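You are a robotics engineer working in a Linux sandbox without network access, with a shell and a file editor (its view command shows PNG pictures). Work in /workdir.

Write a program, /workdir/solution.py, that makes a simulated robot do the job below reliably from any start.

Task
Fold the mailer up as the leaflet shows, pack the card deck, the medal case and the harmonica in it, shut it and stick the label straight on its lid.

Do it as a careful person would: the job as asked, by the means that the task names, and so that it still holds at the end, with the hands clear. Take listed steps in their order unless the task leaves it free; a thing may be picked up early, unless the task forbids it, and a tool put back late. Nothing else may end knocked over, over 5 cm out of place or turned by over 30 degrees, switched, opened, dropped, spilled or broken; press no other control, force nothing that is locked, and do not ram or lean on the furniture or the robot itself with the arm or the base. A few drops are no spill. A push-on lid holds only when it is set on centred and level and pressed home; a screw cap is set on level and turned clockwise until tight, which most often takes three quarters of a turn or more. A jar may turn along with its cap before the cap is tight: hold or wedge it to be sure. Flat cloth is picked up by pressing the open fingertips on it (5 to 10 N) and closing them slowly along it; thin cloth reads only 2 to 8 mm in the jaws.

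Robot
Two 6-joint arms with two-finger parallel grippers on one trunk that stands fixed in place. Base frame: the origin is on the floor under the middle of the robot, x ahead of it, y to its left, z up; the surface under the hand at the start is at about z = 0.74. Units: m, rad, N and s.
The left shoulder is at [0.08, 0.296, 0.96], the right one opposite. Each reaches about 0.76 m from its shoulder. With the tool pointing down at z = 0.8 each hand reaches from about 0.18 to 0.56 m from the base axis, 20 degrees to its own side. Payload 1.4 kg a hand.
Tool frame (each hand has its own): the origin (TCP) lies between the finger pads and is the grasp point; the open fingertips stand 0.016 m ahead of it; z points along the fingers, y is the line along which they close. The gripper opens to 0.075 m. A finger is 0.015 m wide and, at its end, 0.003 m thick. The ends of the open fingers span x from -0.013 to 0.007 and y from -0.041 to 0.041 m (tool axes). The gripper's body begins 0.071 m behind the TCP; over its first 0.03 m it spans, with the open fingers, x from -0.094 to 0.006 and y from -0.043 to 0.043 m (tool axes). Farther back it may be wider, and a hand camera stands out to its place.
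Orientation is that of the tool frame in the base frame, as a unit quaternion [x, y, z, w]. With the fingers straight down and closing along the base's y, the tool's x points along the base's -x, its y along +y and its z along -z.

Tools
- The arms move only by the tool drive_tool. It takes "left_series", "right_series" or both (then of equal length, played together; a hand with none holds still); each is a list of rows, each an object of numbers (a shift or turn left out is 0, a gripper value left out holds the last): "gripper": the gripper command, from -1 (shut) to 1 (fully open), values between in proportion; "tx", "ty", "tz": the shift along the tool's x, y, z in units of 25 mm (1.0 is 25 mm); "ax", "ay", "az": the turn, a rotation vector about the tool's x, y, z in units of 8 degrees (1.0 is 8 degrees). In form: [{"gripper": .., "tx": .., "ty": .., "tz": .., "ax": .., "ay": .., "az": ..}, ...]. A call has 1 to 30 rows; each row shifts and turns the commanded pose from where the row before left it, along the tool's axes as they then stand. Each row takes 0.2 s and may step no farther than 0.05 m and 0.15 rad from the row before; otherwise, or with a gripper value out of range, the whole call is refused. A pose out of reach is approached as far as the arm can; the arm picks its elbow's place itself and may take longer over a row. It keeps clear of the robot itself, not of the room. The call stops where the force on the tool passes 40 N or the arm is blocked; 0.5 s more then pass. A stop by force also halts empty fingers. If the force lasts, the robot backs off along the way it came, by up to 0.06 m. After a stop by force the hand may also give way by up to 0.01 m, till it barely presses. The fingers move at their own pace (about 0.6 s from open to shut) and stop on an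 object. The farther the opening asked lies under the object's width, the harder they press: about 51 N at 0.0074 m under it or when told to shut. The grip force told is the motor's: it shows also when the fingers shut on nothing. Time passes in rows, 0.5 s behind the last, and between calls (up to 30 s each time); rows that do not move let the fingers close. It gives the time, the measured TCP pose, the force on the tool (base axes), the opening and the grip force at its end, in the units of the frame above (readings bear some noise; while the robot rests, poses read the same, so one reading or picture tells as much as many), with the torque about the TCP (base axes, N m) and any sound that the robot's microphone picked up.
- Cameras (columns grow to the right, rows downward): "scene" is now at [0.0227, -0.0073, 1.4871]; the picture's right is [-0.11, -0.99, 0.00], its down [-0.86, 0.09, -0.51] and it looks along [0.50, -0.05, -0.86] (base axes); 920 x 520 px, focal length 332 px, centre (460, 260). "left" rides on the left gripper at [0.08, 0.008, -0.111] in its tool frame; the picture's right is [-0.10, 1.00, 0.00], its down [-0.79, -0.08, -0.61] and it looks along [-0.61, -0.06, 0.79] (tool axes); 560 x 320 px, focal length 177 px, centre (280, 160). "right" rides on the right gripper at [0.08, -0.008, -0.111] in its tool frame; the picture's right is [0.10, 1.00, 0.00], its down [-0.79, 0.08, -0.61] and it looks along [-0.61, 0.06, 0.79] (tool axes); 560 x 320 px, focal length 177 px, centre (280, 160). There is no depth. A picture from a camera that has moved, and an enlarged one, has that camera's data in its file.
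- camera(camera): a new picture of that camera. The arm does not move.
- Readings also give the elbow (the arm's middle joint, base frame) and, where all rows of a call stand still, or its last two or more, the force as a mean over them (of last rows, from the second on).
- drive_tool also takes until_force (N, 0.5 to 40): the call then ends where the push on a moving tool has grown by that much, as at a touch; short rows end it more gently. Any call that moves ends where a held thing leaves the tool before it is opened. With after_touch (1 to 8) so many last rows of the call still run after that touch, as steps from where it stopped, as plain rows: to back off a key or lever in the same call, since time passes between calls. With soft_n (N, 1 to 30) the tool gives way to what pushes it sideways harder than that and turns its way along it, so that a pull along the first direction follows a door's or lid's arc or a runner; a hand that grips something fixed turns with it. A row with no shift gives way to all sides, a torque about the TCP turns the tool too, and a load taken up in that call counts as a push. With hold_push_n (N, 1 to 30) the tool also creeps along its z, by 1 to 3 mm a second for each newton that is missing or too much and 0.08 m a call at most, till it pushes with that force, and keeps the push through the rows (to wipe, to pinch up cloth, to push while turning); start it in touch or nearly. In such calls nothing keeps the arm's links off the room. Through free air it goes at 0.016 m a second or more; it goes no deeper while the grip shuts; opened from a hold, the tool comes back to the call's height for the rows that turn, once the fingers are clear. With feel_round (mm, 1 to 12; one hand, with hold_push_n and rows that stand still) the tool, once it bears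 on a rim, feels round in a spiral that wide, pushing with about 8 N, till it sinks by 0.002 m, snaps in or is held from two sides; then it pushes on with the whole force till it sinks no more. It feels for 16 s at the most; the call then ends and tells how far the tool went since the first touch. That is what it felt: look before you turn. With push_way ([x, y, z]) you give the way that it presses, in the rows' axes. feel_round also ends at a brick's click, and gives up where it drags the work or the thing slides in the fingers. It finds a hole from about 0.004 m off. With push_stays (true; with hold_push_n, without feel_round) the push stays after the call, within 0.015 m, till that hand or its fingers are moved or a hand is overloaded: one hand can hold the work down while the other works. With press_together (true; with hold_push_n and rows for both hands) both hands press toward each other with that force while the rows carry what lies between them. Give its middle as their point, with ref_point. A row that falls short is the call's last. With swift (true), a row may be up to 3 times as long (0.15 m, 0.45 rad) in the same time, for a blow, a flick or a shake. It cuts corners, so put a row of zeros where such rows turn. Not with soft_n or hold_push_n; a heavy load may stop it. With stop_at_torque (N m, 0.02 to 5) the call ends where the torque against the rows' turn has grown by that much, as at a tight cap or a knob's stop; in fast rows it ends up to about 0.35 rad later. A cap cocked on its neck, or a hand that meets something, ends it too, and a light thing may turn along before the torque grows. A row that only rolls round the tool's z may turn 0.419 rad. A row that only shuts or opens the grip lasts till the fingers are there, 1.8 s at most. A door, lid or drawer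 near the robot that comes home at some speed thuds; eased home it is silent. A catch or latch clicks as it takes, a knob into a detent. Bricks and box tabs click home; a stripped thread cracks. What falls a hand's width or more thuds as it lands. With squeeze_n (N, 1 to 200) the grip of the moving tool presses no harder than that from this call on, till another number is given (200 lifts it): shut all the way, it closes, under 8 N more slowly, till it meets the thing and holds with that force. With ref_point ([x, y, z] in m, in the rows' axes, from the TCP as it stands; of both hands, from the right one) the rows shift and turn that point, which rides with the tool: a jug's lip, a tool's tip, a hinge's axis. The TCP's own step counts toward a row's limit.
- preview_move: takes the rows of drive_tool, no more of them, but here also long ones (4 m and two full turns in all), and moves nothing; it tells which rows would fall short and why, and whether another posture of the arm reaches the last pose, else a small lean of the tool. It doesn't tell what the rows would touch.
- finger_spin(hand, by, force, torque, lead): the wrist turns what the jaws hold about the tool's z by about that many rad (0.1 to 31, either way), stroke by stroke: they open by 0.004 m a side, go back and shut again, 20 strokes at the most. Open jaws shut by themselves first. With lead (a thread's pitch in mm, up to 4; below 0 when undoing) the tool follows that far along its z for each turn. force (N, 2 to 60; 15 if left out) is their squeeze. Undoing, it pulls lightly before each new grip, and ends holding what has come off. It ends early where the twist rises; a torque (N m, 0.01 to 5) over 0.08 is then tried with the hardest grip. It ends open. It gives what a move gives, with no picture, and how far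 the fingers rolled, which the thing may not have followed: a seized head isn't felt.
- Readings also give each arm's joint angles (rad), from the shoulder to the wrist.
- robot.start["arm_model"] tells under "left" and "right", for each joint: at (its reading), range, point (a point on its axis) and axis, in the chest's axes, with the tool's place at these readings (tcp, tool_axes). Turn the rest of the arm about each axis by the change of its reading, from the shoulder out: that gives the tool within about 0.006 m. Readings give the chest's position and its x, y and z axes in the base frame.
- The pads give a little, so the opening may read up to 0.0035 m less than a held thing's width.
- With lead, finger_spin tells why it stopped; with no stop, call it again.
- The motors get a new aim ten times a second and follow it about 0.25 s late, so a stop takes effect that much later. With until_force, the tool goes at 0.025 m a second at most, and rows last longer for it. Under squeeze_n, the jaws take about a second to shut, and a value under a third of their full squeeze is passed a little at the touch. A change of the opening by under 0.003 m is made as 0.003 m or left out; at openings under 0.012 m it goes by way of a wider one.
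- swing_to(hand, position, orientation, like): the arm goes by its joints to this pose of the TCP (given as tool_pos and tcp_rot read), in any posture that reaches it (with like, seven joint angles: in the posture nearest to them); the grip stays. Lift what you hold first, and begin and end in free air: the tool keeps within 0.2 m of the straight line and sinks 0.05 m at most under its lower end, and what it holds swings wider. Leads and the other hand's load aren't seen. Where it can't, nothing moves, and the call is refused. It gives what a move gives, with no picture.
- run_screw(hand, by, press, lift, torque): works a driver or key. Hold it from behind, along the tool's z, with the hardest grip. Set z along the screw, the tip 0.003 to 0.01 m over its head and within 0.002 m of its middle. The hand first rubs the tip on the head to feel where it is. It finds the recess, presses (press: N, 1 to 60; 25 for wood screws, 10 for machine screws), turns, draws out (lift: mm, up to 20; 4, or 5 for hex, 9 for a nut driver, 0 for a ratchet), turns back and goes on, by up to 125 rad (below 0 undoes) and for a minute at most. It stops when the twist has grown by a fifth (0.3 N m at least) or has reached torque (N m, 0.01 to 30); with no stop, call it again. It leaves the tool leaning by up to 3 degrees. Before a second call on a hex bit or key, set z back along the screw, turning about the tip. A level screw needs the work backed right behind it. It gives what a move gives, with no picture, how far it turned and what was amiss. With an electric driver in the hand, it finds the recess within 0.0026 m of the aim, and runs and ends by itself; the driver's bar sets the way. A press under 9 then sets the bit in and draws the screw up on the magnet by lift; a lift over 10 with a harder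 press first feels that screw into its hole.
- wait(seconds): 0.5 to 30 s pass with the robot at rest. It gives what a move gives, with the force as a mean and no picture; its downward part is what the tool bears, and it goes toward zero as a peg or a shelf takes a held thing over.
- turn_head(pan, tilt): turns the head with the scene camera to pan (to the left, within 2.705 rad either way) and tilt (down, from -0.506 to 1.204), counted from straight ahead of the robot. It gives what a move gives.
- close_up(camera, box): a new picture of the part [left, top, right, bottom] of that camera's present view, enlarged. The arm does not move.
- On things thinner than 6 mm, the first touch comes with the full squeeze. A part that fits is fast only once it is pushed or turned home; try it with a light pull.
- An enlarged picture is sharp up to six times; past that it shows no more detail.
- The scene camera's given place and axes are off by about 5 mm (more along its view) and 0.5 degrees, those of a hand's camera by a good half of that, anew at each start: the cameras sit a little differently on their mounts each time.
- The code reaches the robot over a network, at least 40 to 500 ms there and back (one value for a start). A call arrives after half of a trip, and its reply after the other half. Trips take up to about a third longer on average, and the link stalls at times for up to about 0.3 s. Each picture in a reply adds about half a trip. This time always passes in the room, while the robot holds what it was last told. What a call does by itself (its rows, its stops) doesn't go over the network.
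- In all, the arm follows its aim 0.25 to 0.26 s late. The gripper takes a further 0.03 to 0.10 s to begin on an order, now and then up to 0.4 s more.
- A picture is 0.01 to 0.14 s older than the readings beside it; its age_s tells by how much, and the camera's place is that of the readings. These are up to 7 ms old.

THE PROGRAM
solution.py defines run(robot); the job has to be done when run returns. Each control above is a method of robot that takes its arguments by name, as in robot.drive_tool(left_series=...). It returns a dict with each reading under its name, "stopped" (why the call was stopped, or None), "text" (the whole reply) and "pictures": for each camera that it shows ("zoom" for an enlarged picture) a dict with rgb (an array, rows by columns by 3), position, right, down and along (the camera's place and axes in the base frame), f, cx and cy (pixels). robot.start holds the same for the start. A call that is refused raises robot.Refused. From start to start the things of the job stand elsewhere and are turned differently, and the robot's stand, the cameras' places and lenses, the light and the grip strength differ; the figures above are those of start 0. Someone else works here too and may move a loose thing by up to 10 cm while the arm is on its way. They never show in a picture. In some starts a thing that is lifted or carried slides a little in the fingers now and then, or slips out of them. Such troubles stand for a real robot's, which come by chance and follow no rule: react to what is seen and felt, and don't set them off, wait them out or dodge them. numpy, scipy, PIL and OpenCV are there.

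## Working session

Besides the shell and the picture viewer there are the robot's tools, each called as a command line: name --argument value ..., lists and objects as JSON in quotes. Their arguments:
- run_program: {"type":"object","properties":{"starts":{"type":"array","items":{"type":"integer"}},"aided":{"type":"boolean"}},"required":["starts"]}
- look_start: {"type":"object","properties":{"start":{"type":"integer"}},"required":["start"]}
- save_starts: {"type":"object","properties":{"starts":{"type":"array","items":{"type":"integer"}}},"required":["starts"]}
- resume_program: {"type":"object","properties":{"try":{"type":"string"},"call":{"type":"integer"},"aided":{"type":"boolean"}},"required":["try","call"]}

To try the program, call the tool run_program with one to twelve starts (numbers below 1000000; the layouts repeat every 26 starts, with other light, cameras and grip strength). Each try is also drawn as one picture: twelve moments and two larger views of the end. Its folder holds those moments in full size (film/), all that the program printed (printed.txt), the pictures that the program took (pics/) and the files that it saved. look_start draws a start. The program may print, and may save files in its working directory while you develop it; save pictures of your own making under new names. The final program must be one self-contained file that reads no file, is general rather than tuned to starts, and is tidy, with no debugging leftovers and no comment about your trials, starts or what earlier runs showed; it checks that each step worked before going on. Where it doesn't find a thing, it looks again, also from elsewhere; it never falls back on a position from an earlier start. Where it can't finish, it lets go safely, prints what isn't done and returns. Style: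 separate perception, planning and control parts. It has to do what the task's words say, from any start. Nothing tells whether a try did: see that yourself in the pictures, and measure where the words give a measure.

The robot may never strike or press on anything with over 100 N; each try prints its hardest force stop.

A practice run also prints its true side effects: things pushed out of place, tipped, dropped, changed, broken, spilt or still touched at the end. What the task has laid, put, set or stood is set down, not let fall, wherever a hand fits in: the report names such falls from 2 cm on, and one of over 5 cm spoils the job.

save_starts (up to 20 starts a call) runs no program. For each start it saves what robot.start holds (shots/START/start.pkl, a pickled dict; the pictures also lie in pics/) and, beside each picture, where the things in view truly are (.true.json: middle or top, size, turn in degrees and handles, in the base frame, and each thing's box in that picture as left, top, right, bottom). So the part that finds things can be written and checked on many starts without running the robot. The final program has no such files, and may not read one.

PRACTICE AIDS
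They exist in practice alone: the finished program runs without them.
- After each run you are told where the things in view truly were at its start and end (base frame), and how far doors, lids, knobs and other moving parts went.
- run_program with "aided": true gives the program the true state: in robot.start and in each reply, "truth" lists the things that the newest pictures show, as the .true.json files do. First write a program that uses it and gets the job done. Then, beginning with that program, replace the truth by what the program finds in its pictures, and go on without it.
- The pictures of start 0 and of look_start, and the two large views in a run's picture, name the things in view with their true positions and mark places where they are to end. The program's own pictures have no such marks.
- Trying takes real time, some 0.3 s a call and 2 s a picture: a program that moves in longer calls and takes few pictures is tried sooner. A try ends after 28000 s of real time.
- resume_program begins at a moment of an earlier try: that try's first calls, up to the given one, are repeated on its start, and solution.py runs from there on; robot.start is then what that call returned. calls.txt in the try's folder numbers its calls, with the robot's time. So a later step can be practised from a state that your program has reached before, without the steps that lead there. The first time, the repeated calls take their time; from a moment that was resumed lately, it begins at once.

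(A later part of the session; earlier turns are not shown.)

```bash
cd /workdir; cat exp/prim.py
```

```text
YIELD = 1.2
def scoop(m, crease, panel, edge, steps, camera, tilt=0, opening=.04, moment=.22, skew=0):
    """steps: (angle, lean, depth, axial force)"""
    path = []; P = PANELS[crease]; inward = -(m.frames()[P.parent][:3, :3] @ P.outward)
    for angle, lean, depth, axial in steps:
        F = m.folded({crease: angle}).frames(); T = F[panel]; R = F[crease][:3, :3]
        corner = place(T, [*edge, -CARD / 2]); along, normal = R @ P.outward, R @ EZ
        lever = (corner - place(F[crease], P.hinge)) @ along
        z = leaning(inward, lean); A = turned(normal, skew) @ aimed(z, camera) @ turned(EY, -tilt)
        tip = corner + z * depth if lean + angle < 90 else corner - along * depth
        path.append(Waypoint(A, tip, fingertip(A, -inward, opening) + EX * .005 * np.clip(tilt / 10, -1, 1), opening, normal * moment * min(1, angle / 14) / lever - along * axial))
    return path
def ramp(rows, step=8):
    rows = np.array(rows, float); a = np.linspace(rows[0, 0], rows[-1, 0], int(abs(rows[-1, 0] - rows[0, 0]) / step) + 2)
    return np.array([np.interp(a, rows[:, 0], rows[:, j]) for j in range(rows.shape[1])]).T

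def poking(hand, points, lean=20):
    out = unit((points - hand.arm.base) * [1, 1, 0])
    return aimed(leaning(out, lean), -out)

def plan_drag(room, m, goal, edge_x=.2):
    turn = wrap(goal.yaw - m.yaw); n = int(max(abs(turn) / 5, np.hypot(goal.x - m.x, goal.y - m.y) / .02)) + 1
    stages = [m.moved(m.x + (goal.x - m.x) * t, m.y + (goal.y - m.y) * t, m.yaw + turn * t) for t in np.linspace(0, 1, n + 1)]
    grid = np.array([(x, y, 0) for x in np.arange(-.225, .23, .045) for y in np.arange(-.12, .31, .04)])
    F = m.frames(); flat = [k for k in PANELS if F[k][2, 2] > .998 and F[k][2, 3] < TABLE_Z + .02]
    spots = grid[np.min([PANELS[k].outside(grid) for k in flat], 0) < -.014]
    tracks = np.stack([place(s.pose, spots) for s in stages], 1)
    lasts, wrists = {}, {}
    for side, hand in room.hands.items():
        A = poking(hand, tracks); q, slack = hand.arm.reach(frame(A, tracks - A @ TIP).reshape(-1, 4, 4))
        q = q.reshape(len(spots), -1, 6); ok = (slack.reshape(len(spots), -1) > .3) & (tracks[..., 0] > edge_x + .015)
        for k, s in enumerate(stages):
            live = ok[:, :k + 1].all(1)
            if live.any():
                g = room.gaps(side, q[live, k], 0, mailer=s, skip=flat + ['arm']); g.pop('table')
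                ok[live, k] = np.min([np.minimum(*p) for p in g.values()], 0) > .015
        lasts[side] = np.cumprod(ok, 1).sum(1) - 1; wrists[side] = q
    pairs = [(min(lasts['left'][i], lasts['right'][j]), np.linalg.norm(spots[i] - spots[j]), i, j) for i in range(len(spots)) for j in range(len(spots))]
    for last, span, i, j in sorted((p for p in pairs if p[0] > 0 and p[1] > .28), key=lambda p: (-p[0], -p[1])):
        if all(np.minimum(*room.gaps('left', wrists['left'][i, k], 0, skip=['mailer'], other=(wrists['right'][j, k], 0))['arm']) > .035 for k in (0, last // 2, last)):
            return {'left': tracks[i, :last + 1], 'right': tracks[j, :last + 1]}, last == n

def drag(b, goal, N=8, mu=.55):
    for attempt in range(6):
        m = b.m
        if np.hypot(m.x - goal.x, m.y - goal.y) < .015 and abs(wrap(m.yaw - goal.yaw)) < 6: return
        tracks, whole = plan_drag(b.room, m, goal)
        log('   check drag', whole, {s: (np.round(t[0], 2), np.round(t[-1], 2)) for s, t in tracks.items()})
        W = {s: [Waypoint(poking(b.hands[s], p), p, opening=0, force=-N * EZ + mu * N * d) for p, d in zip(t, unit(np.r_[[[0, 0, 0]], np.diff(t, axis=0)]))] for s, t in tracks.items()}
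        for s in SIDES: b.travel(s, W[s][0].but(.025 * EZ, force=0 * EZ))
        b.c.follow(.008, **{s: [W[s][0].but(force=0 * EZ), W[s][0]] for s in SIDES})
        for s in SIDES: b.st(s, 'down')
        b.c.follow(.012, **W)
        for s in SIDES: b.st(s, 'dragged')
        b.c.follow(.008, **{s: [W[s][-1].but(force=-N * EZ), W[s][-1].but(force=0 * EZ), W[s][-1].but(.04 * EZ, force=0 * EZ)] for s in SIDES})
        b.look('drag')
        if 'DRY' in globals(): b.room.mailer = m.moved(goal.x, goal.y, goal.yaw); return

def park(b, side):
    p = np.array([.25, .33 * -SIGN[side], .92]); h = b.hands[side]
    b.travel(side, Waypoint(poking(h, p, 10), p))
def press(b, side, w):
    free = w.but(force=0 * EZ); b.travel(side, free.but(-.025 * w.axes[:, 2])); b.c.move(side, free, w, pace=.012); b.st(side, 'hold')
def release(b, side, back=.04):
    h = b.hands[side]; w = h.goal.but(target=place(h.pose, h.goal.point), force=0 * EZ)
    b.c.move(side, w.but(.003 * EZ), w.but(-back * w.axes[:, 2]), pace=.012)
def assume(b, **a):
    if 'DRY' in globals(): b.room.mailer = b.m.folded({k.replace('_', ' '): v for k, v in a.items()})
def dry_look(b):
    if 'DRY' in globals(): b.look = lambda *a, **k: None

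def flat_panels(m): 
    F = m.frames(); return [k for k in PANELS if F[k][2, 2] > .998 and F[k][2, 3] < TABLE_Z + .02]
def plan_hold(room, side, spots, states, others=(), N=20):
    arm = room.hands[side].arm
    A = np.array([aimed(leaning(turned(EZ, d) @ EX, l), turned(EZ, d + r) @ EX) for l in (10, 20, 30, 40) for d in range(0, 360, 20) for r in range(0, 360, 30)])
    A, P = np.tile(A, (len(spots), 1, 1)), np.repeat(spots, len(A), 0)
    q, slack = arm.reach(frame(A, P - A @ TIP)); keep = slack > .15; A, P, q, slack = A[keep], P[keep], q[keep], slack[keep]
    give = -arm.jacobian(q, TIP)[:, 2] / JOINT_STIFFNESS; F = np.minimum(N, .2 / abs(give).max(1)); qc = q + give * F[:, None]
    score = np.minimum(np.minimum(slack, arm.solve(arm.tool(qc))[1]) * .08, .025)
    def tighten(gaps):
        nonlocal A, P, q, qc, score, F
        for name, (f, r) in gaps.items(): score = np.minimum(score, r if name == 'table' else np.minimum(f + .008, r))
        keep = np.argsort(-score - F * .0005)[:max(60, len(score) // 2)]; A, P, q, qc, score, F = A[keep], P[keep], q[keep], qc[keep], score[keep], F[keep]
    tighten(room.gaps(side, q, 0, skip=['mailer', 'arm']))
    g = room.gaps(side, qc, 0, skip=['mailer', 'arm']); tighten({k: g[k] for k in ('platform', 'trunk')})
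    for s in states: tighten({'m': room.gaps(side, q, 0, mailer=s, skip=flat_panels(s) + ['arm'])['mailer']})
    for o in others:
        tighten({'a': room.gaps(side, q, 0, skip=['mailer'], other=o)['arm']}); tighten({'a': room.gaps(side, qc, 0, skip=['mailer'], other=o)['arm']})
    k = np.argmax(score + F * .0005 - .004 * A[:, 2, 2] - .001 * abs(q[:, 5]))
    log('   check holdplan', side, len(A), 'score %.3f F %.0f' % (score[k], F[k]), np.round(A[k][:, 2], 2), np.round(q[k], 2), mm(place(inverse(states[0].pose), P[k])))
    if score[k] < .015: log('   check   why', {n: mm(np.min(v)) for n, v in room.gaps(side, qc[k], 0, skip=['mailer', 'arm']).items() if n in ('platform', 'trunk')}, [mm(room.gaps(side, q[k], 0, mailer=s, skip=flat_panels(s) + ['arm'])['mailer']).tolist() for s in states], [[mm(np.min(room.gaps(side, x[k], 0, skip=['mailer'], other=o)['arm'])) for x in (q, qc)] for o in others])
    return Waypoint(A[k], P[k], opening=0, force=-F[k] * EZ)
def postures(b, side, path, n=5):
    path = [path[int(i)] for i in np.linspace(0, len(path) - 1, n)]; q, push = b.hands[side].motor_aims(path)
    return [(a, w.opening or 0) for a, w in zip(q + push, path)]

def flick(b, P, path, out, N=0, pace=.01, gap=.006):
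    c = b.c; w = path[0].but(force=0 * EZ); h = b.hands[P]; N = np.linalg.norm(path[0].force); push = unit(path[0].force)
    b.travel(P, w.but(out * gap + .012 * EZ))
    c.move(P, w.but(out * gap), w.but(out * gap, force=-3 * EZ), pace=.006)
    dz = -h.miss()[2] * EZ; w = w.but(dz)
    c.move(P, w.but(force=-3 * EZ + push * 5.5), w.but(force=-.5 * EZ + push * N), pace=.006); b.st(P, 'push')
    dz = dz - out * (h.miss() @ out)
    c.move(P, *[p.but(dz) for p in path[1:]], pace=pace); b.st(P, 'lift')
    return dz

def shove(m, crease, panel, rows, camera, step=5, moment=.22):
    """Shut fingers on the outer face. rows: angle, lean, tilt, x, y (edge point), depth, share of the moment"""
    path, states = [], []; P = PANELS[crease]; inward = -(m.frames()[P.parent][:3, :3] @ P.outward)
    for angle, lean, tilt, x, y, depth, share in ramp(rows, step):
        s = m.folded({crease: angle}); F = s.frames(); T = F[panel]; R = F[crease][:3, :3]
        corner = place(T, [x, y, -CARD / 2]); along, normal = R @ P.outward, R @ EZ
        A = aimed(leaning(inward, lean), camera) @ turned(EY, -tilt)
        tip = corner + leaning(inward, lean - 17) * depth if lean - 17 + angle < 90 else corner - along * depth
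        lever = (tip - place(F[crease], P.hinge)) @ along
        path.append(Waypoint(A, tip, fingertip(A, inward, .006) + EX * .005 * np.clip(tilt / 10, -1, 1), 0, normal * moment * share / lever)); states.append(s)
    return path, states

def stroke(m, crease, panel, edge, rows, camera, step=4, opening=.04, moment=.22):
    """rows: angle, lean, depth, axial, tilt, skew"""
    return [scoop(m, crease, panel, edge, [s[:4]], camera, s[4], opening, moment, s[5])[0] for s in ramp(rows, step)]
def slack_off(b, P, way):
    w = b.hands[P].goal.but(force=0 * EZ); b.c.move(P, w, w.but(way), pace=.015)
def edge_height(m, panel, E): return place(m.frames()[panel], [*E, -CARD / 2])[2] - TABLE_Z
def lift_path(m, crease, panel, E, rows, cam, side=0, step=4, opening=.04):
    return [w.but(force=w.force + m.way(1, 0, 0) * side * r[3]) for w, r in zip(stroke(m, crease, panel, E, rows, cam, step, opening), ramp(rows, step))]
def back_off(b, P, path, out):
    back = [w.but(force=0 * EZ) for w in path[::-1]][:int(len(path) * .7):2]
    b.c.move(P, *back, back[-1].but(out * .03 + .03 * EZ), pace=.02)
def raise_wall(b, crease, P, panel, E, camera, tilt, skew, N, spots, top, side=0):
    m0 = b.m
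    c = b.c; H = OTHER[P]; s = np.sign(E[1]); see = dict(half=.2, at=(0, .04 * s + .03, .06)); key = crease.replace(' ', '_')
    for attempt in range(6):
        m = b.m; a = m.angles[crease]; out = m.way(0, s, 0); cam = m.way(*camera); h = edge_height(m, panel, E)
        if a > 25: break
        assert abs(m.yaw - m0.yaw) < 5 and attempt < 4
        flat = h < .009; d = 0 if flat else min(.016, (h - .003) * 1.1); lean = 10 if flat else 24
        rows = [(a, lean, d, N, tilt, skew), (max(a + 5, 20), lean, d, N, tilt, skew), (35, 24, d, N * .8, tilt, skew), (45, 28, d, N * .5, tilt, skew), (62, 28, .018, 0, tilt, skew * .8), (top, 28, .018, 0, tilt, skew * .3)]
        path = lift_path(m, crease, panel, E, rows, cam, side); log('--- raise', crease, flat); b.check(P, *path)
        if attempt == 0 and spots: press(b, H, plan_hold(b.room, H, [m.point(*p, .0015) for p in spots], [m.folded({crease: x}) for x in np.linspace(top, a, 4)], postures(b, P, path), 18))
        if flat: flick(b, P, path, out, N)
        else:
            w = path[0].but(force=0 * EZ); b.travel(P, w.but(out * .025 + .003 * EZ)); c.move(P, w.but(out * .012), w); b.st(P, 'under')
            c.move(P, *path, pace=.012); b.st(P, 'end')
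        b.look(**see); b.st(H); back_off(b, P, path, out); b.look('rest', **see, need={crease: 35}); assume(b, **{key: top * .55 - 5})
    if spots: release(b, H)
    b.save(crease[:4] + 'up')
def overfold(b, crease, P, panel, camera, rows, spots):
    c = b.c; H = OTHER[P]; s = np.sign(rows[0][4]); see = dict(half=.2, at=(0, .04 * s + .03, .06)); key = crease.replace(' ', '_')
    m = b.m; a = m.angles[crease]; out = m.way(0, s, 0); top = rows[-1][0]
    path, states = shove(m, crease, panel, [(a, *rows[0][1:])] + [r for r in rows[1:] if r[0] > a + 5], m.way(*camera))
    log('--- over', crease); b.check2(P, path, states)
    if spots: press(b, H, plan_hold(b.room, H, [m.point(*p, .0015) for p in spots], [m.folded({crease: x}) for x in np.linspace(top, a, 4)], postures(b, P, path), 16))
    w = path[0].but(force=0 * EZ); b.travel(P, w.but(out * .025 + .003 * EZ)); c.move(P, w); b.st(P, 'under')
    c.move(P, *path, pace=.015); b.st(P, 'end'); c.wait(20); b.st(H); back_off(b, P, path, out); release(b, H)
    b.look('rest', **see, need={crease: 88}); assume(b, **{key: 88}); b.save(crease[:4] + 'over')

def pinch_way(m, side, x, tilt, camera, depth=.012, force=0):
    F = m.frames()['front wall']; A = aimed(F[:3, 1], m.way(camera, 0, 0)) @ turned(EY, -tilt)
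    return Waypoint(A, place(F, [x, -.1315 + depth, 0]), 0 * EZ, 0, -force * EZ)
def plan_pinch(b, side, states, others=None, xs=(.03, .05, .07)):
    best = None; s = SIGN[side]
    for x in xs:
        for camera in (s, -s):
            for tilt in (-30, -15, 0, 15, 30, 40):
                score = .03
                for m in states:
                    w = pinch_way(m, side, s * x, tilt, camera, force=10); q, slack = b.hands[side].arm.reach(w.pose)
                    qc = sum(b.hands[side].motor_aims([w]))[0]
                    g = b.room.gaps(side, q, .03, mailer=m, skip=['arm', 'front wall'])
                    score = min(score, slack * .08, min(min(v) for v in g.values()), *(b.room.robot_margin(side, a, others or []) for a in (q, qc)))
                score += .0001 * tilt * camera * s + .05 * x
                if best is None or score > best[0]: best = (score, s * x, tilt, camera)
    log('   check pinch', side, best); return best[1:]
def pinch(b, side, grip, upright=88, force=10):
    m = b.m; w = pinch_way(m, side, *grip).but(opening=.03)
    b.travel(side, w.but(-.045 * w.axes[:, 2])); b.c.move(side, w, pace=.012); b.c.move(side, *[w.but(opening=0)] * 4)
    b.room.mailer = m = m.folded({'front wall': upright}); b.c.move(side, pinch_way(m, side, *grip), pinch_way(m, side, *grip, force=force), pace=.01); b.st(side, 'pinch')
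def unpinch(b, side):
    h = b.hands[side]; w = h.goal.but(force=0 * EZ); b.c.move(side, w, *[w.but(opening=.03)] * 3, w.but(-.05 * w.axes[:, 2], opening=.03), pace=.012)
def slide_box(b, side, grip, goal):
    m = b.m; turn = wrap(goal[2] - m.yaw); n = int(max(abs(turn) / 4, np.hypot(goal[0] - m.x, goal[1] - m.y) / .015)) + 1
    stages = [m.moved(m.x + (goal[0] - m.x) * t, m.y + (goal[1] - m.y) * t, m.yaw + turn * t) for t in np.linspace(0, 1, n + 1)]
    b.c.move(side, *[pinch_way(s, side, *grip) for s in stages], pace=.012); b.room.mailer = stages[-1]
def sweep(m, crease, at, angles, moment, rest=None, extra=lambda a: {}):
    out = []; P = PANELS[crease]; rest = angles[0] if rest is None else rest
    for a in angles:
        s = m.folded({crease: a, **extra(a)}); F = s.frames()[crease]; lever = (np.array([*at, 0]) - P.hinge) @ P.outward
        out.append(Touch(place(F, [*at, -CARD / 2]), F[:3, 2], F[:3, 2] * moment / lever * np.clip((a - rest) / 25, 0, 1), s))
    return out
def fold_ear(b, name, top=135, hold=10):
    P = name.split()[0]; m = b.m; wall = PANELS[name].parent; a = m.angles[name]; sy = 1 if wall == 'back wall' else -1
    w0 = m.angles[wall]; extra = (lambda x: {wall: np.interp(x, [0, 90, 140], [w0, w0 + 3, w0 + 4])}) if sy > 0 else (lambda x: {})
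    T = sweep(m, name, (SIGN[P] * .139, sy * .074), np.r_[a - 18, np.linspace(a, top, 19)], .075, a - 5, extra); T[0].mailer = m
< truncated lines 196-197 >
    log('   check ear', name, 'margin %.3f' % margin, 't %.1f' % (time.time() - t0), [np.round(I @ w.axes[:, 2], 1).tolist() for w in path[::10]], [np.round(I @ w.axes[:, 0], 1).tolist() for w in path[::10]])
    b.travel(P, path[0]); b.c.move(P, *path, pace=.01); b.st(P, 'ear end'); b.look(half=.12, at=(SIGN[P] * .09, sy * .03, .04), need={name: top})
    if hold: b.c.wait(hold)
    w = path[len(path) // 3].but(force=0 * EZ)
    b.c.move(P, *[p.but(force=0 * EZ) for p in path[:len(path) // 3:-2]], w, w.but(-.03 * w.axes[:, 2] + .02 * EZ), pace=.015)
    b.look('rest', half=.15, at=(SIGN[P] * .06, 0, .04), need={name: 80}); assume(b, **{name: 80})

def stroke2(m, shares, panel, reach, rows, camera, opening, moment, step=5):
    """rows: angle, lean, tilt, skew, across, depth, axial, share; reach = flat distance of the edge along the first crease's outward"""
    crease = next(iter(shares)); P = PANELS[crease]; inward = -(m.frames()[P.parent][:3, :3] @ P.outward); path, states = [], []
    for angle, lean, tilt, skew, across, depth, axial, share in ramp(rows, step):
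        s = m.folded({n: angle * k for n, k in shares.items()}); F = s.frames(); T = F[panel]; axis = F[crease][:3, :3] @ P.axis
        corner = place(T, P.outward * reach + np.abs(P.axis) * across - EZ * CARD / 2); face = lean - (0 if opening else 17)
        tip = corner + leaning(inward, face) * depth if face + angle < 90 else corner - T[:3, :3] @ P.outward * depth
        chord = (tip if face + angle >= 90 else corner) - place(F[crease], P.hinge); chord -= axis * (chord @ axis); normal = np.cross(axis, unit(chord))
        A = turned(normal, skew) @ aimed(leaning(inward, lean), camera) @ turned(EY, -tilt)
        point = (fingertip(A, -inward, opening) if opening else fingertip(A, inward, .006)) + EX * .005 * np.clip(tilt / 10, -1, 1)
        path.append(Waypoint(A, tip, point, opening, normal * moment * share / np.linalg.norm(chord) - unit(chord) * axial)); states.append(s)
    return path, states
def play_stroke(b, P, path, out, flat=False, hold=0, see={}):
    if flat: flick(b, P, path, out)
    else:
        w = path[0].but(force=0 * EZ); b.travel(P, w.but(out * .02 + .005 * EZ)); b.c.move(P, w.but(out * .008), w); b.c.move(P, *path, pace=.012); b.st(P, 'end')
    b.look(**see)
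    if hold: b.c.wait(hold)
    back_off(b, P, path, out); b.look('rest', **see)
def side_prefold(b, P):
    s = SIGN[P]; m = b.m; out = m.way(s, 0, 0); cam = m.way(0, -1, 0); see = dict(half=.13, at=(s * .14, 0, .03))
    top, inner, outer = (P + n for n in (' wall top', ' inner wall', ' outer wall')); sh = {top: .55, inner: .45}; total = lambda: b.m.angles[top] + b.m.angles[inner]
    for k in range(3):
        a = total(); m = b.m
        if a > 25: break
        h = edge_height(m, inner, (s * .2487, 0)); flat = h < .008; d = 0 if flat else min(.016, h - .003); lean = 12 if flat else 24; N = 4.5
        path, st = stroke2(m, sh, inner, .2487, [(a, lean, 0, 0, 0, d, N, 0), (a + 22, lean, 0, 0, 0, d, N, 1), (45, 26, 0, 0, 0, d, N * .6, 1), (62, 28, 0, 0, 0, .016, 1.5, 1), (105, 28, 0, 0, 0, .016, 1, 1)], cam, .04, .11, 4)
        b.check2(P, path, st, 'flick'); play_stroke(b, P, path, out, flat, 0, see); assume(b, **{top: 25, inner: 20})
    a = total(); m = b.m
    path, st = stroke2(m, sh, inner, .2487, [(a, 35, 0, 0, 0, .018, 0, 0), (80, 32, 0, 0, 0, .018, 0, .8), (150, 28, 0, 0, 0, .022, 0, 1.2), (182, 25, 0, 0, 0, .025, 0, 2)], cam, 0, .11)
    b.check2(P, path, st, 'prefold'); play_stroke(b, P, path, out, False, 20, see); assume(b, **{top: 58, inner: 48})
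def side_raise(b, P):
    s = SIGN[P]; m = b.m; out = m.way(s, 0, 0); cam = m.way(0, -1, 0); see = dict(half=.13, at=(s * .12, 0, .03)); outer = P + ' outer wall'
    path, st = stroke2(m, {outer: 1}, outer, .176, [(0, 45, 15, 0, 0, 0, 3, 0), (14, 45, 15, 0, 0, 0, 3, 1), (40, 45, 20, 0, 0, .004, 2, 1), (62, 45, 25, 0, 0, .018, 0, 1), (90, 40, 25, 0, 0, .018, 0, 1.3), (91, 40, 25, 0, 0, .018, 0, 2)], cam, 0, .13)
    b.check2(P, path, st, 'outer'); play_stroke(b, P, path, out, False, 15, see); assume(b, **{outer: 50})

def side_state(m, P, theta, phi): return m.folded({P + ' outer wall': theta, P + ' wall top': phi * .5, P + ' inner wall': phi * .5})
def side_stroke(m, P, rows, y=0, tilt=26, opening=.026):
    """rows: theta+phi, theta, lean, depth, axial, normal force"""
    s = SIGN[P]; inward = m.way(-s, 0, 0); cam = m.way(0, -1, 0); path, states = [], []
    for alpha, theta, lean, depth, axial, f in ramp(rows, 4):
        st = side_state(m, P, theta, alpha - theta); T = st.frames()[P + ' inner wall']
        corner = place(T, [s * .2487, y, -CARD / 2]); along = T[:3, 0] * s
        tip = corner + leaning(inward, lean) * depth if lean + alpha < 90 else corner - along * depth
        A = aimed(leaning(inward, lean), cam) @ turned(EY, -tilt)
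        path.append(Waypoint(A, tip, fingertip(A, -inward, opening) + EX * .005 * np.clip(tilt / 10, -1, 1), opening, T[:3, 2] * f - along * axial)); states.append(st)
    return path, states
def side_up(b, P, top=215):
    s = SIGN[P]; see = dict(half=.13, at=(s * .11, 0, .04)); inner = P + ' inner wall'
    for k in range(3):
        m = b.m; out = m.way(s, 0, 0); th = m.angles[P + ' outer wall']; a = th + m.angles[P + ' wall top'] + m.angles[inner]
        if a > 95: return
        h = edge_height(m, inner, (s * .2487, 0)); flat = h < .008; d = 0 if flat else min(.016, h - .003); lean = 10 if flat else 24; N = 4.5
        rows = [(a, th, lean, d, N, 0)] + [r for r in [(25, 12, lean, d, N, 1), (45, 27, 24, d, N * .5, 1), (62, 43, 28, .018, 0, 1.1), (110, 90, 28, .018, 0, 1.3), (130, 90, 28, .018, 0, 2), (180, 90, 25, .022, 0, 2.2), (top, 90, 18, .025, -1, 2.5)] if r[0] > a + 5]
        path, st = side_stroke(m, P, rows); b.check2(P, path, st, 'side'); b.check(P, *path)
        n = len(path) * 4 // 10
        if flat: dz = flick(b, P, path[:n], out)
        else:
            w = path[0].but(force=0 * EZ); b.travel(P, w.but(out * .02 + .005 * EZ)); b.c.move(P, w.but(out * .008), w); b.c.move(P, *path[:n], pace=.012)
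        b.look('part', **see)
        for part in np.array_split(np.arange(n, len(path)), 4):
            b.c.move(P, *[path[i] for i in part], pace=.012); b.st(P, 'nom %d' % sum(st[part[-1]].angles[P + x] for x in (' outer wall', ' wall top', ' inner wall'))); b.look(**see)
        b.c.wait(15); b.st(OTHER[P])
        back = [w.but(force=0 * EZ) for w in path[::-1]][:int(len(path) * .5):2]
        b.c.move(P, *back, back[-1].but(out * .03 + .03 * EZ), pace=.02); b.look('rest', **see)
        if 'DRY' in globals(): b.room.mailer = side_state(m, P, 48, 68)
def nut_path(m, P, theta0, phi0, y=.005, tilt=26):
    s = SIGN[P]; inward = m.way(-s, 0, 0); cam = m.way(0, -1, 0); path, states = [], []
    def add(st, outer, lean, opening):
        A = aimed(leaning(inward, lean), cam) @ turned(EY, -tilt)
        path.append(Waypoint(A, outer, fingertip(A, -inward, opening), opening)); states.append(st)
    for alpha, theta, gap, lift in ramp([(theta0 + phi0, theta0, .005, .007), (theta0 + phi0 + 8, theta0 + 8, 0, .007), (90 + phi0, 90, -.002, .006), (210, 90, -.002, 0)], 8):
        st = side_state(m, P, theta, alpha - theta); F = st.frames()
        outer = place(F[P + ' outer wall'], [s * .148, y, -CARD / 2 - gap]); inner = place(F[P + ' inner wall'], [s * .215, y, -CARD / 2 - lift])
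        d = inner - outer; add(st, outer, min(62, np.degrees(np.arctan2(d[2], d @ inward))), np.linalg.norm(d))
    for phi, z in ((130, .046), (140, .038), (150, .03), (158, .022), (165, .018)):
        d = np.radians(180 - phi); add(side_state(m, P, 90, phi), m.point(s * .098, y, z), 0, .0084 + (.074 - z) * np.tan(d) + .0015 / np.cos(d))
    return path, states
def nutcrack(b, P):
    s = SIGN[P]; m = b.m; see = dict(half=.13, at=(s * .11, 0, .04))
    path, st = nut_path(m, P, m.angles[P + ' outer wall'], m.angles[P + ' wall top'] + m.angles[P + ' inner wall'])
    b.check2(P, path, st, 'nut'); b.check(P, *path); log('   check', [(int(w.opening * 1e3), int(np.degrees(np.arccos(-w.axes[2, 2])))) for w in path])
    b.travel(P, path[0].but(-.045 * path[0].axes[:, 2]))
    for part in np.array_split(np.arange(len(path)), 6):
        b.c.move(P, *[path[i] for i in part], pace=.008); b.st(P, 'nom %d' % sum(st[part[-1]].angles[P + x] for x in (' outer wall', ' wall top', ' inner wall'))); b.look(**see)
        if b.m.angles[P + ' wall top'] < 25 and 'DRY' not in globals(): return
    w = path[-1].but(point=TIP, target=place(path[-1].pose, TIP))
    b.c.move(P, *[w.but(opening=.004)] * 5); b.st(P, 'squeezed'); b.look(**see)
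    b.c.move(P, *[w.but(opening=.013)] * 3); b.st(P, 'loose'); b.look(**see)
    b.c.move(P, *[w.but(opening=.035)] * 3, w.but(-.07 * w.axes[:, 2], opening=.035)); b.look('rest', **see)

def side_stroke2(m, P, rows, y=0, tilt=26):
    """rows: alpha, theta, top, lean, depth, axial, normal force, opening"""
    s = SIGN[P]; inward = m.way(-s, 0, 0); cam = m.way(0, -1, 0); path, states = [], []
    for alpha, theta, top, lean, depth, axial, f, opening in ramp(rows, 4):
        st = m.folded({P + ' outer wall': theta, P + ' wall top': top, P + ' inner wall': alpha - theta - top}); T = st.frames()[P + ' inner wall']
        corner = place(T, [s * .2487, y, -CARD / 2]); along = T[:3, 0] * s
        tip = corner + leaning(inward, lean) * depth if lean + alpha < 90 else corner - along * depth
        A = aimed(leaning(inward, lean), cam) @ turned(EY, -tilt); opening = round(opening / .004) * .004
        point = fingertip(A, -inward, opening + .006 * np.clip((alpha + lean - 150) / 60, 0, 1)) + EX * .005 * np.clip(tilt / 10, -1, 1)
        path.append(Waypoint(A, tip, point, opening, T[:3, 2] * f - along * axial)); states.append(st)
    return path, states
def total(m, P): return sum(m.angles[P + x] for x in (' outer wall', ' wall top', ' inner wall'))
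def side_roll(b, P):
    s = SIGN[P]; see = dict(half=.13, at=(s * .11, 0, .04)); inner = P + ' inner wall'
    for k in range(4):
        m = b.m; out = m.way(s, 0, 0); th = m.angles[P + ' outer wall']; a = total(m, P)
        h = edge_height(m, inner, (s * .2487, 0)); flat = h < .008; d = 0 if flat else min(.016, h - .003); lean = 10 if flat else 24; N = 5
        rows = [(a, th, m.angles[P + ' wall top'], lean, d, N, 0, .048)] + [r for r in [(25, 13, 6, lean, d, N, 1, .048), (45, 30, 8, 24, d + .005, N * .5, 1, .048), (62, 48, 8, 28, .042, 0, 1.3, .048), (104, 90, 8, 28, .042, 0, 1.5, .048), (120, 90, 20, 28, .042, 0, 4, .048), (188, 90, 86, 20, .042, 0, 5, .048),
            (205, 90, 88, 10, .042, -1, 5, .04), (230, 90, 88, -5, .04, -2, 5, .016), (255, 90, 86, -10, .03, -2, 5, .008), (270, 90, 90, -18, .025, -3, 6, .004)] if r[0] > a + 5]
        path, st = side_stroke2(m, P, rows); b.check2(P, path, st, 'side'); b.check(P, *path)
        A = np.array([total(x, P) for x in st]); n = np.argmax(A > 50)
        if flat: dz = flick(b, P, path[:n], out)
        else:
            w = path[0].but(force=0 * EZ); b.travel(P, w.but(out * .02 + .005 * EZ)); b.c.move(P, w.but(out * .008), w); b.c.move(P, *path[:n + 1], pace=.012)
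        b.look('part', **see, need={inner: 5})
        if total(b.m, P) > 25 or 'DRY' in globals(): break
    for upto in (120, 155, 188, 205, 230, 245, 258, 271):
        k = np.sum(A <= upto); b.c.move(P, *path[n:k], pace=.012); n = k; b.st(P, 'nom %d' % upto); b.look(**see)
        if upto == 188: b.c.wait(10); b.save('flat')
    w = path[-1]
    for f in (9, 12):
        b.c.move(P, w.but(force=out * f - EZ * f * .7)); b.st(P, 'force'); b.look(**see)
    b.st(OTHER[P]); w = w.but(force=0 * EZ)
    b.c.move(P, w, w.but(-out * .02), w.but(-out * .03 + .07 * EZ), pace=.012); b.look('rest', **see)
def straighten(b, P='left', hold=10):
    m = b.m; a = m.angles['back wall']; s = SIGN[P]; out = m.way(0, 1, 0)
    path, states = shove(m, 'back wall', P + ' lid wing', [(a - 8, 20, 30, s * .115, .23, .02, 0), (97, 20, 30, s * .115, .23, .02, .5)], m.way(s, 0, 0))
    b.check2(P, path, states); b.check(P, *path); b.travel(P, path[0]); b.c.move(P, *path, pace=.012); b.st(P, 'upright'); b.look(half=.2, at=(0, .06, .08), need={'back wall': 95})
    b.c.wait(hold); b.c.move(P, *[w.but(force=0 * EZ) for w in path[::-1]], pace=.012); b.look('rest', half=.2, at=(0, .06, .08), need={'back wall': 85})
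def straighten(b, P='left', hold=10):
    m = b.m; a = m.angles['back wall']; s = SIGN[P]; best = (None, -9)
    for panel, at in (('back wall', (.085, .1)), ('back wall', (.085, .12)), (P + ' lid wing', (.11, .16)), (P + ' lid wing', (.135, .19))):
        T = []
        for x in np.linspace(a - 10, 97, 7):
            st = m.folded({'back wall': x}); F = st.frames()[panel]
            T.append(Touch(place(F, [s * at[0], at[1], -CARD / 2]), F[:3, 2], F[:3, 2] * .08 / (at[1] - .059) * np.clip((x - a) / 15, 0, 1), st))
        path, margin = plan_pokes(b.room, P, T, keys=2); log('   check', panel, at, margin, path and np.round(inverse(m.pose)[:3, :3] @ path[0].axes[:, 2], 1))
        if margin > best[1]: best = (path, margin)
    path = best[0]; b.check(P, *path); b.travel(P, path[0]); b.c.move(P, *path, pace=.012); b.st(P, 'upright'); b.look(half=.2, at=(0, .06, .08), need={'back wall': 95})
    b.c.wait(hold); b.c.move(P, *[w.but(force=0 * EZ) for w in path[::-1]], pace=.012); b.look('rest', half=.2, at=(0, .06, .08), need={'back wall': 85})
def straighten(b, P='left', hold=10):
    m = b.m; s = SIGN[P]; ear = P + ' back ear'
    def grip(wall, angle, opening):
        F = m.folded({'back wall': wall, ear: angle}).frames()[ear]
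        return Waypoint(aimed(-F[:3, 1], F[:3, 0] * s) @ turned(EY, -36), place(F, [s * .132, .113, 0]), 0 * EZ, opening)
    w = grip(m.angles['back wall'], m.angles[ear], .026); end = grip(93, 92, 0); b.check(P, w, end)
    b.travel(P, w.but(-.04 * w.axes[:, 2])); b.c.move(P, w, *[w.but(opening=0)] * 3, end.but(force=m.way(0, -1, -1) * 1.5), pace=.01); b.st(P, 'upright'); b.look(half=.2, at=(0, .06, .08), need={'back wall': 95})
    b.c.wait(hold); w = grip(85, 88, 0); b.c.move(P, w, *[w.but(opening=.026)] * 3, w.but(-.05 * w.axes[:, 2], opening=.026), pace=.012); b.look('rest', half=.2, at=(0, .06, .08), need={'back wall': 85})
def plan_back_push(b, P, top=92, moment=.3):
    m = b.m; a = m.angles['back wall']; s = SIGN[P]; best = (None, -9)
    for panel, at in (('back wall', (.085, .1)), ('back wall', (.085, .12)), (P + ' back ear', (.11, .11)), (P + ' lid wing', (.11, .16))):
        T = []
        for x in np.linspace(a - 12, top, 7):
            st = m.folded({'back wall': x}); F = st.frames()[panel]
            T.append(Touch(place(F, [s * at[0], at[1], -CARD / 2]), F[:3, 2], F[:3, 2] * moment / (at[1] - .059) * np.clip((x - a) / 8, 0, 1), st))
        path, margin = plan_pokes(b.room, P, T, keys=2); log('   check', panel, at, margin, path and np.round(inverse(m.pose)[:3, :3] @ path[0].axes[:, 2], 1))
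        if margin > best[1]: best = (path, margin)
    return best[0]
```

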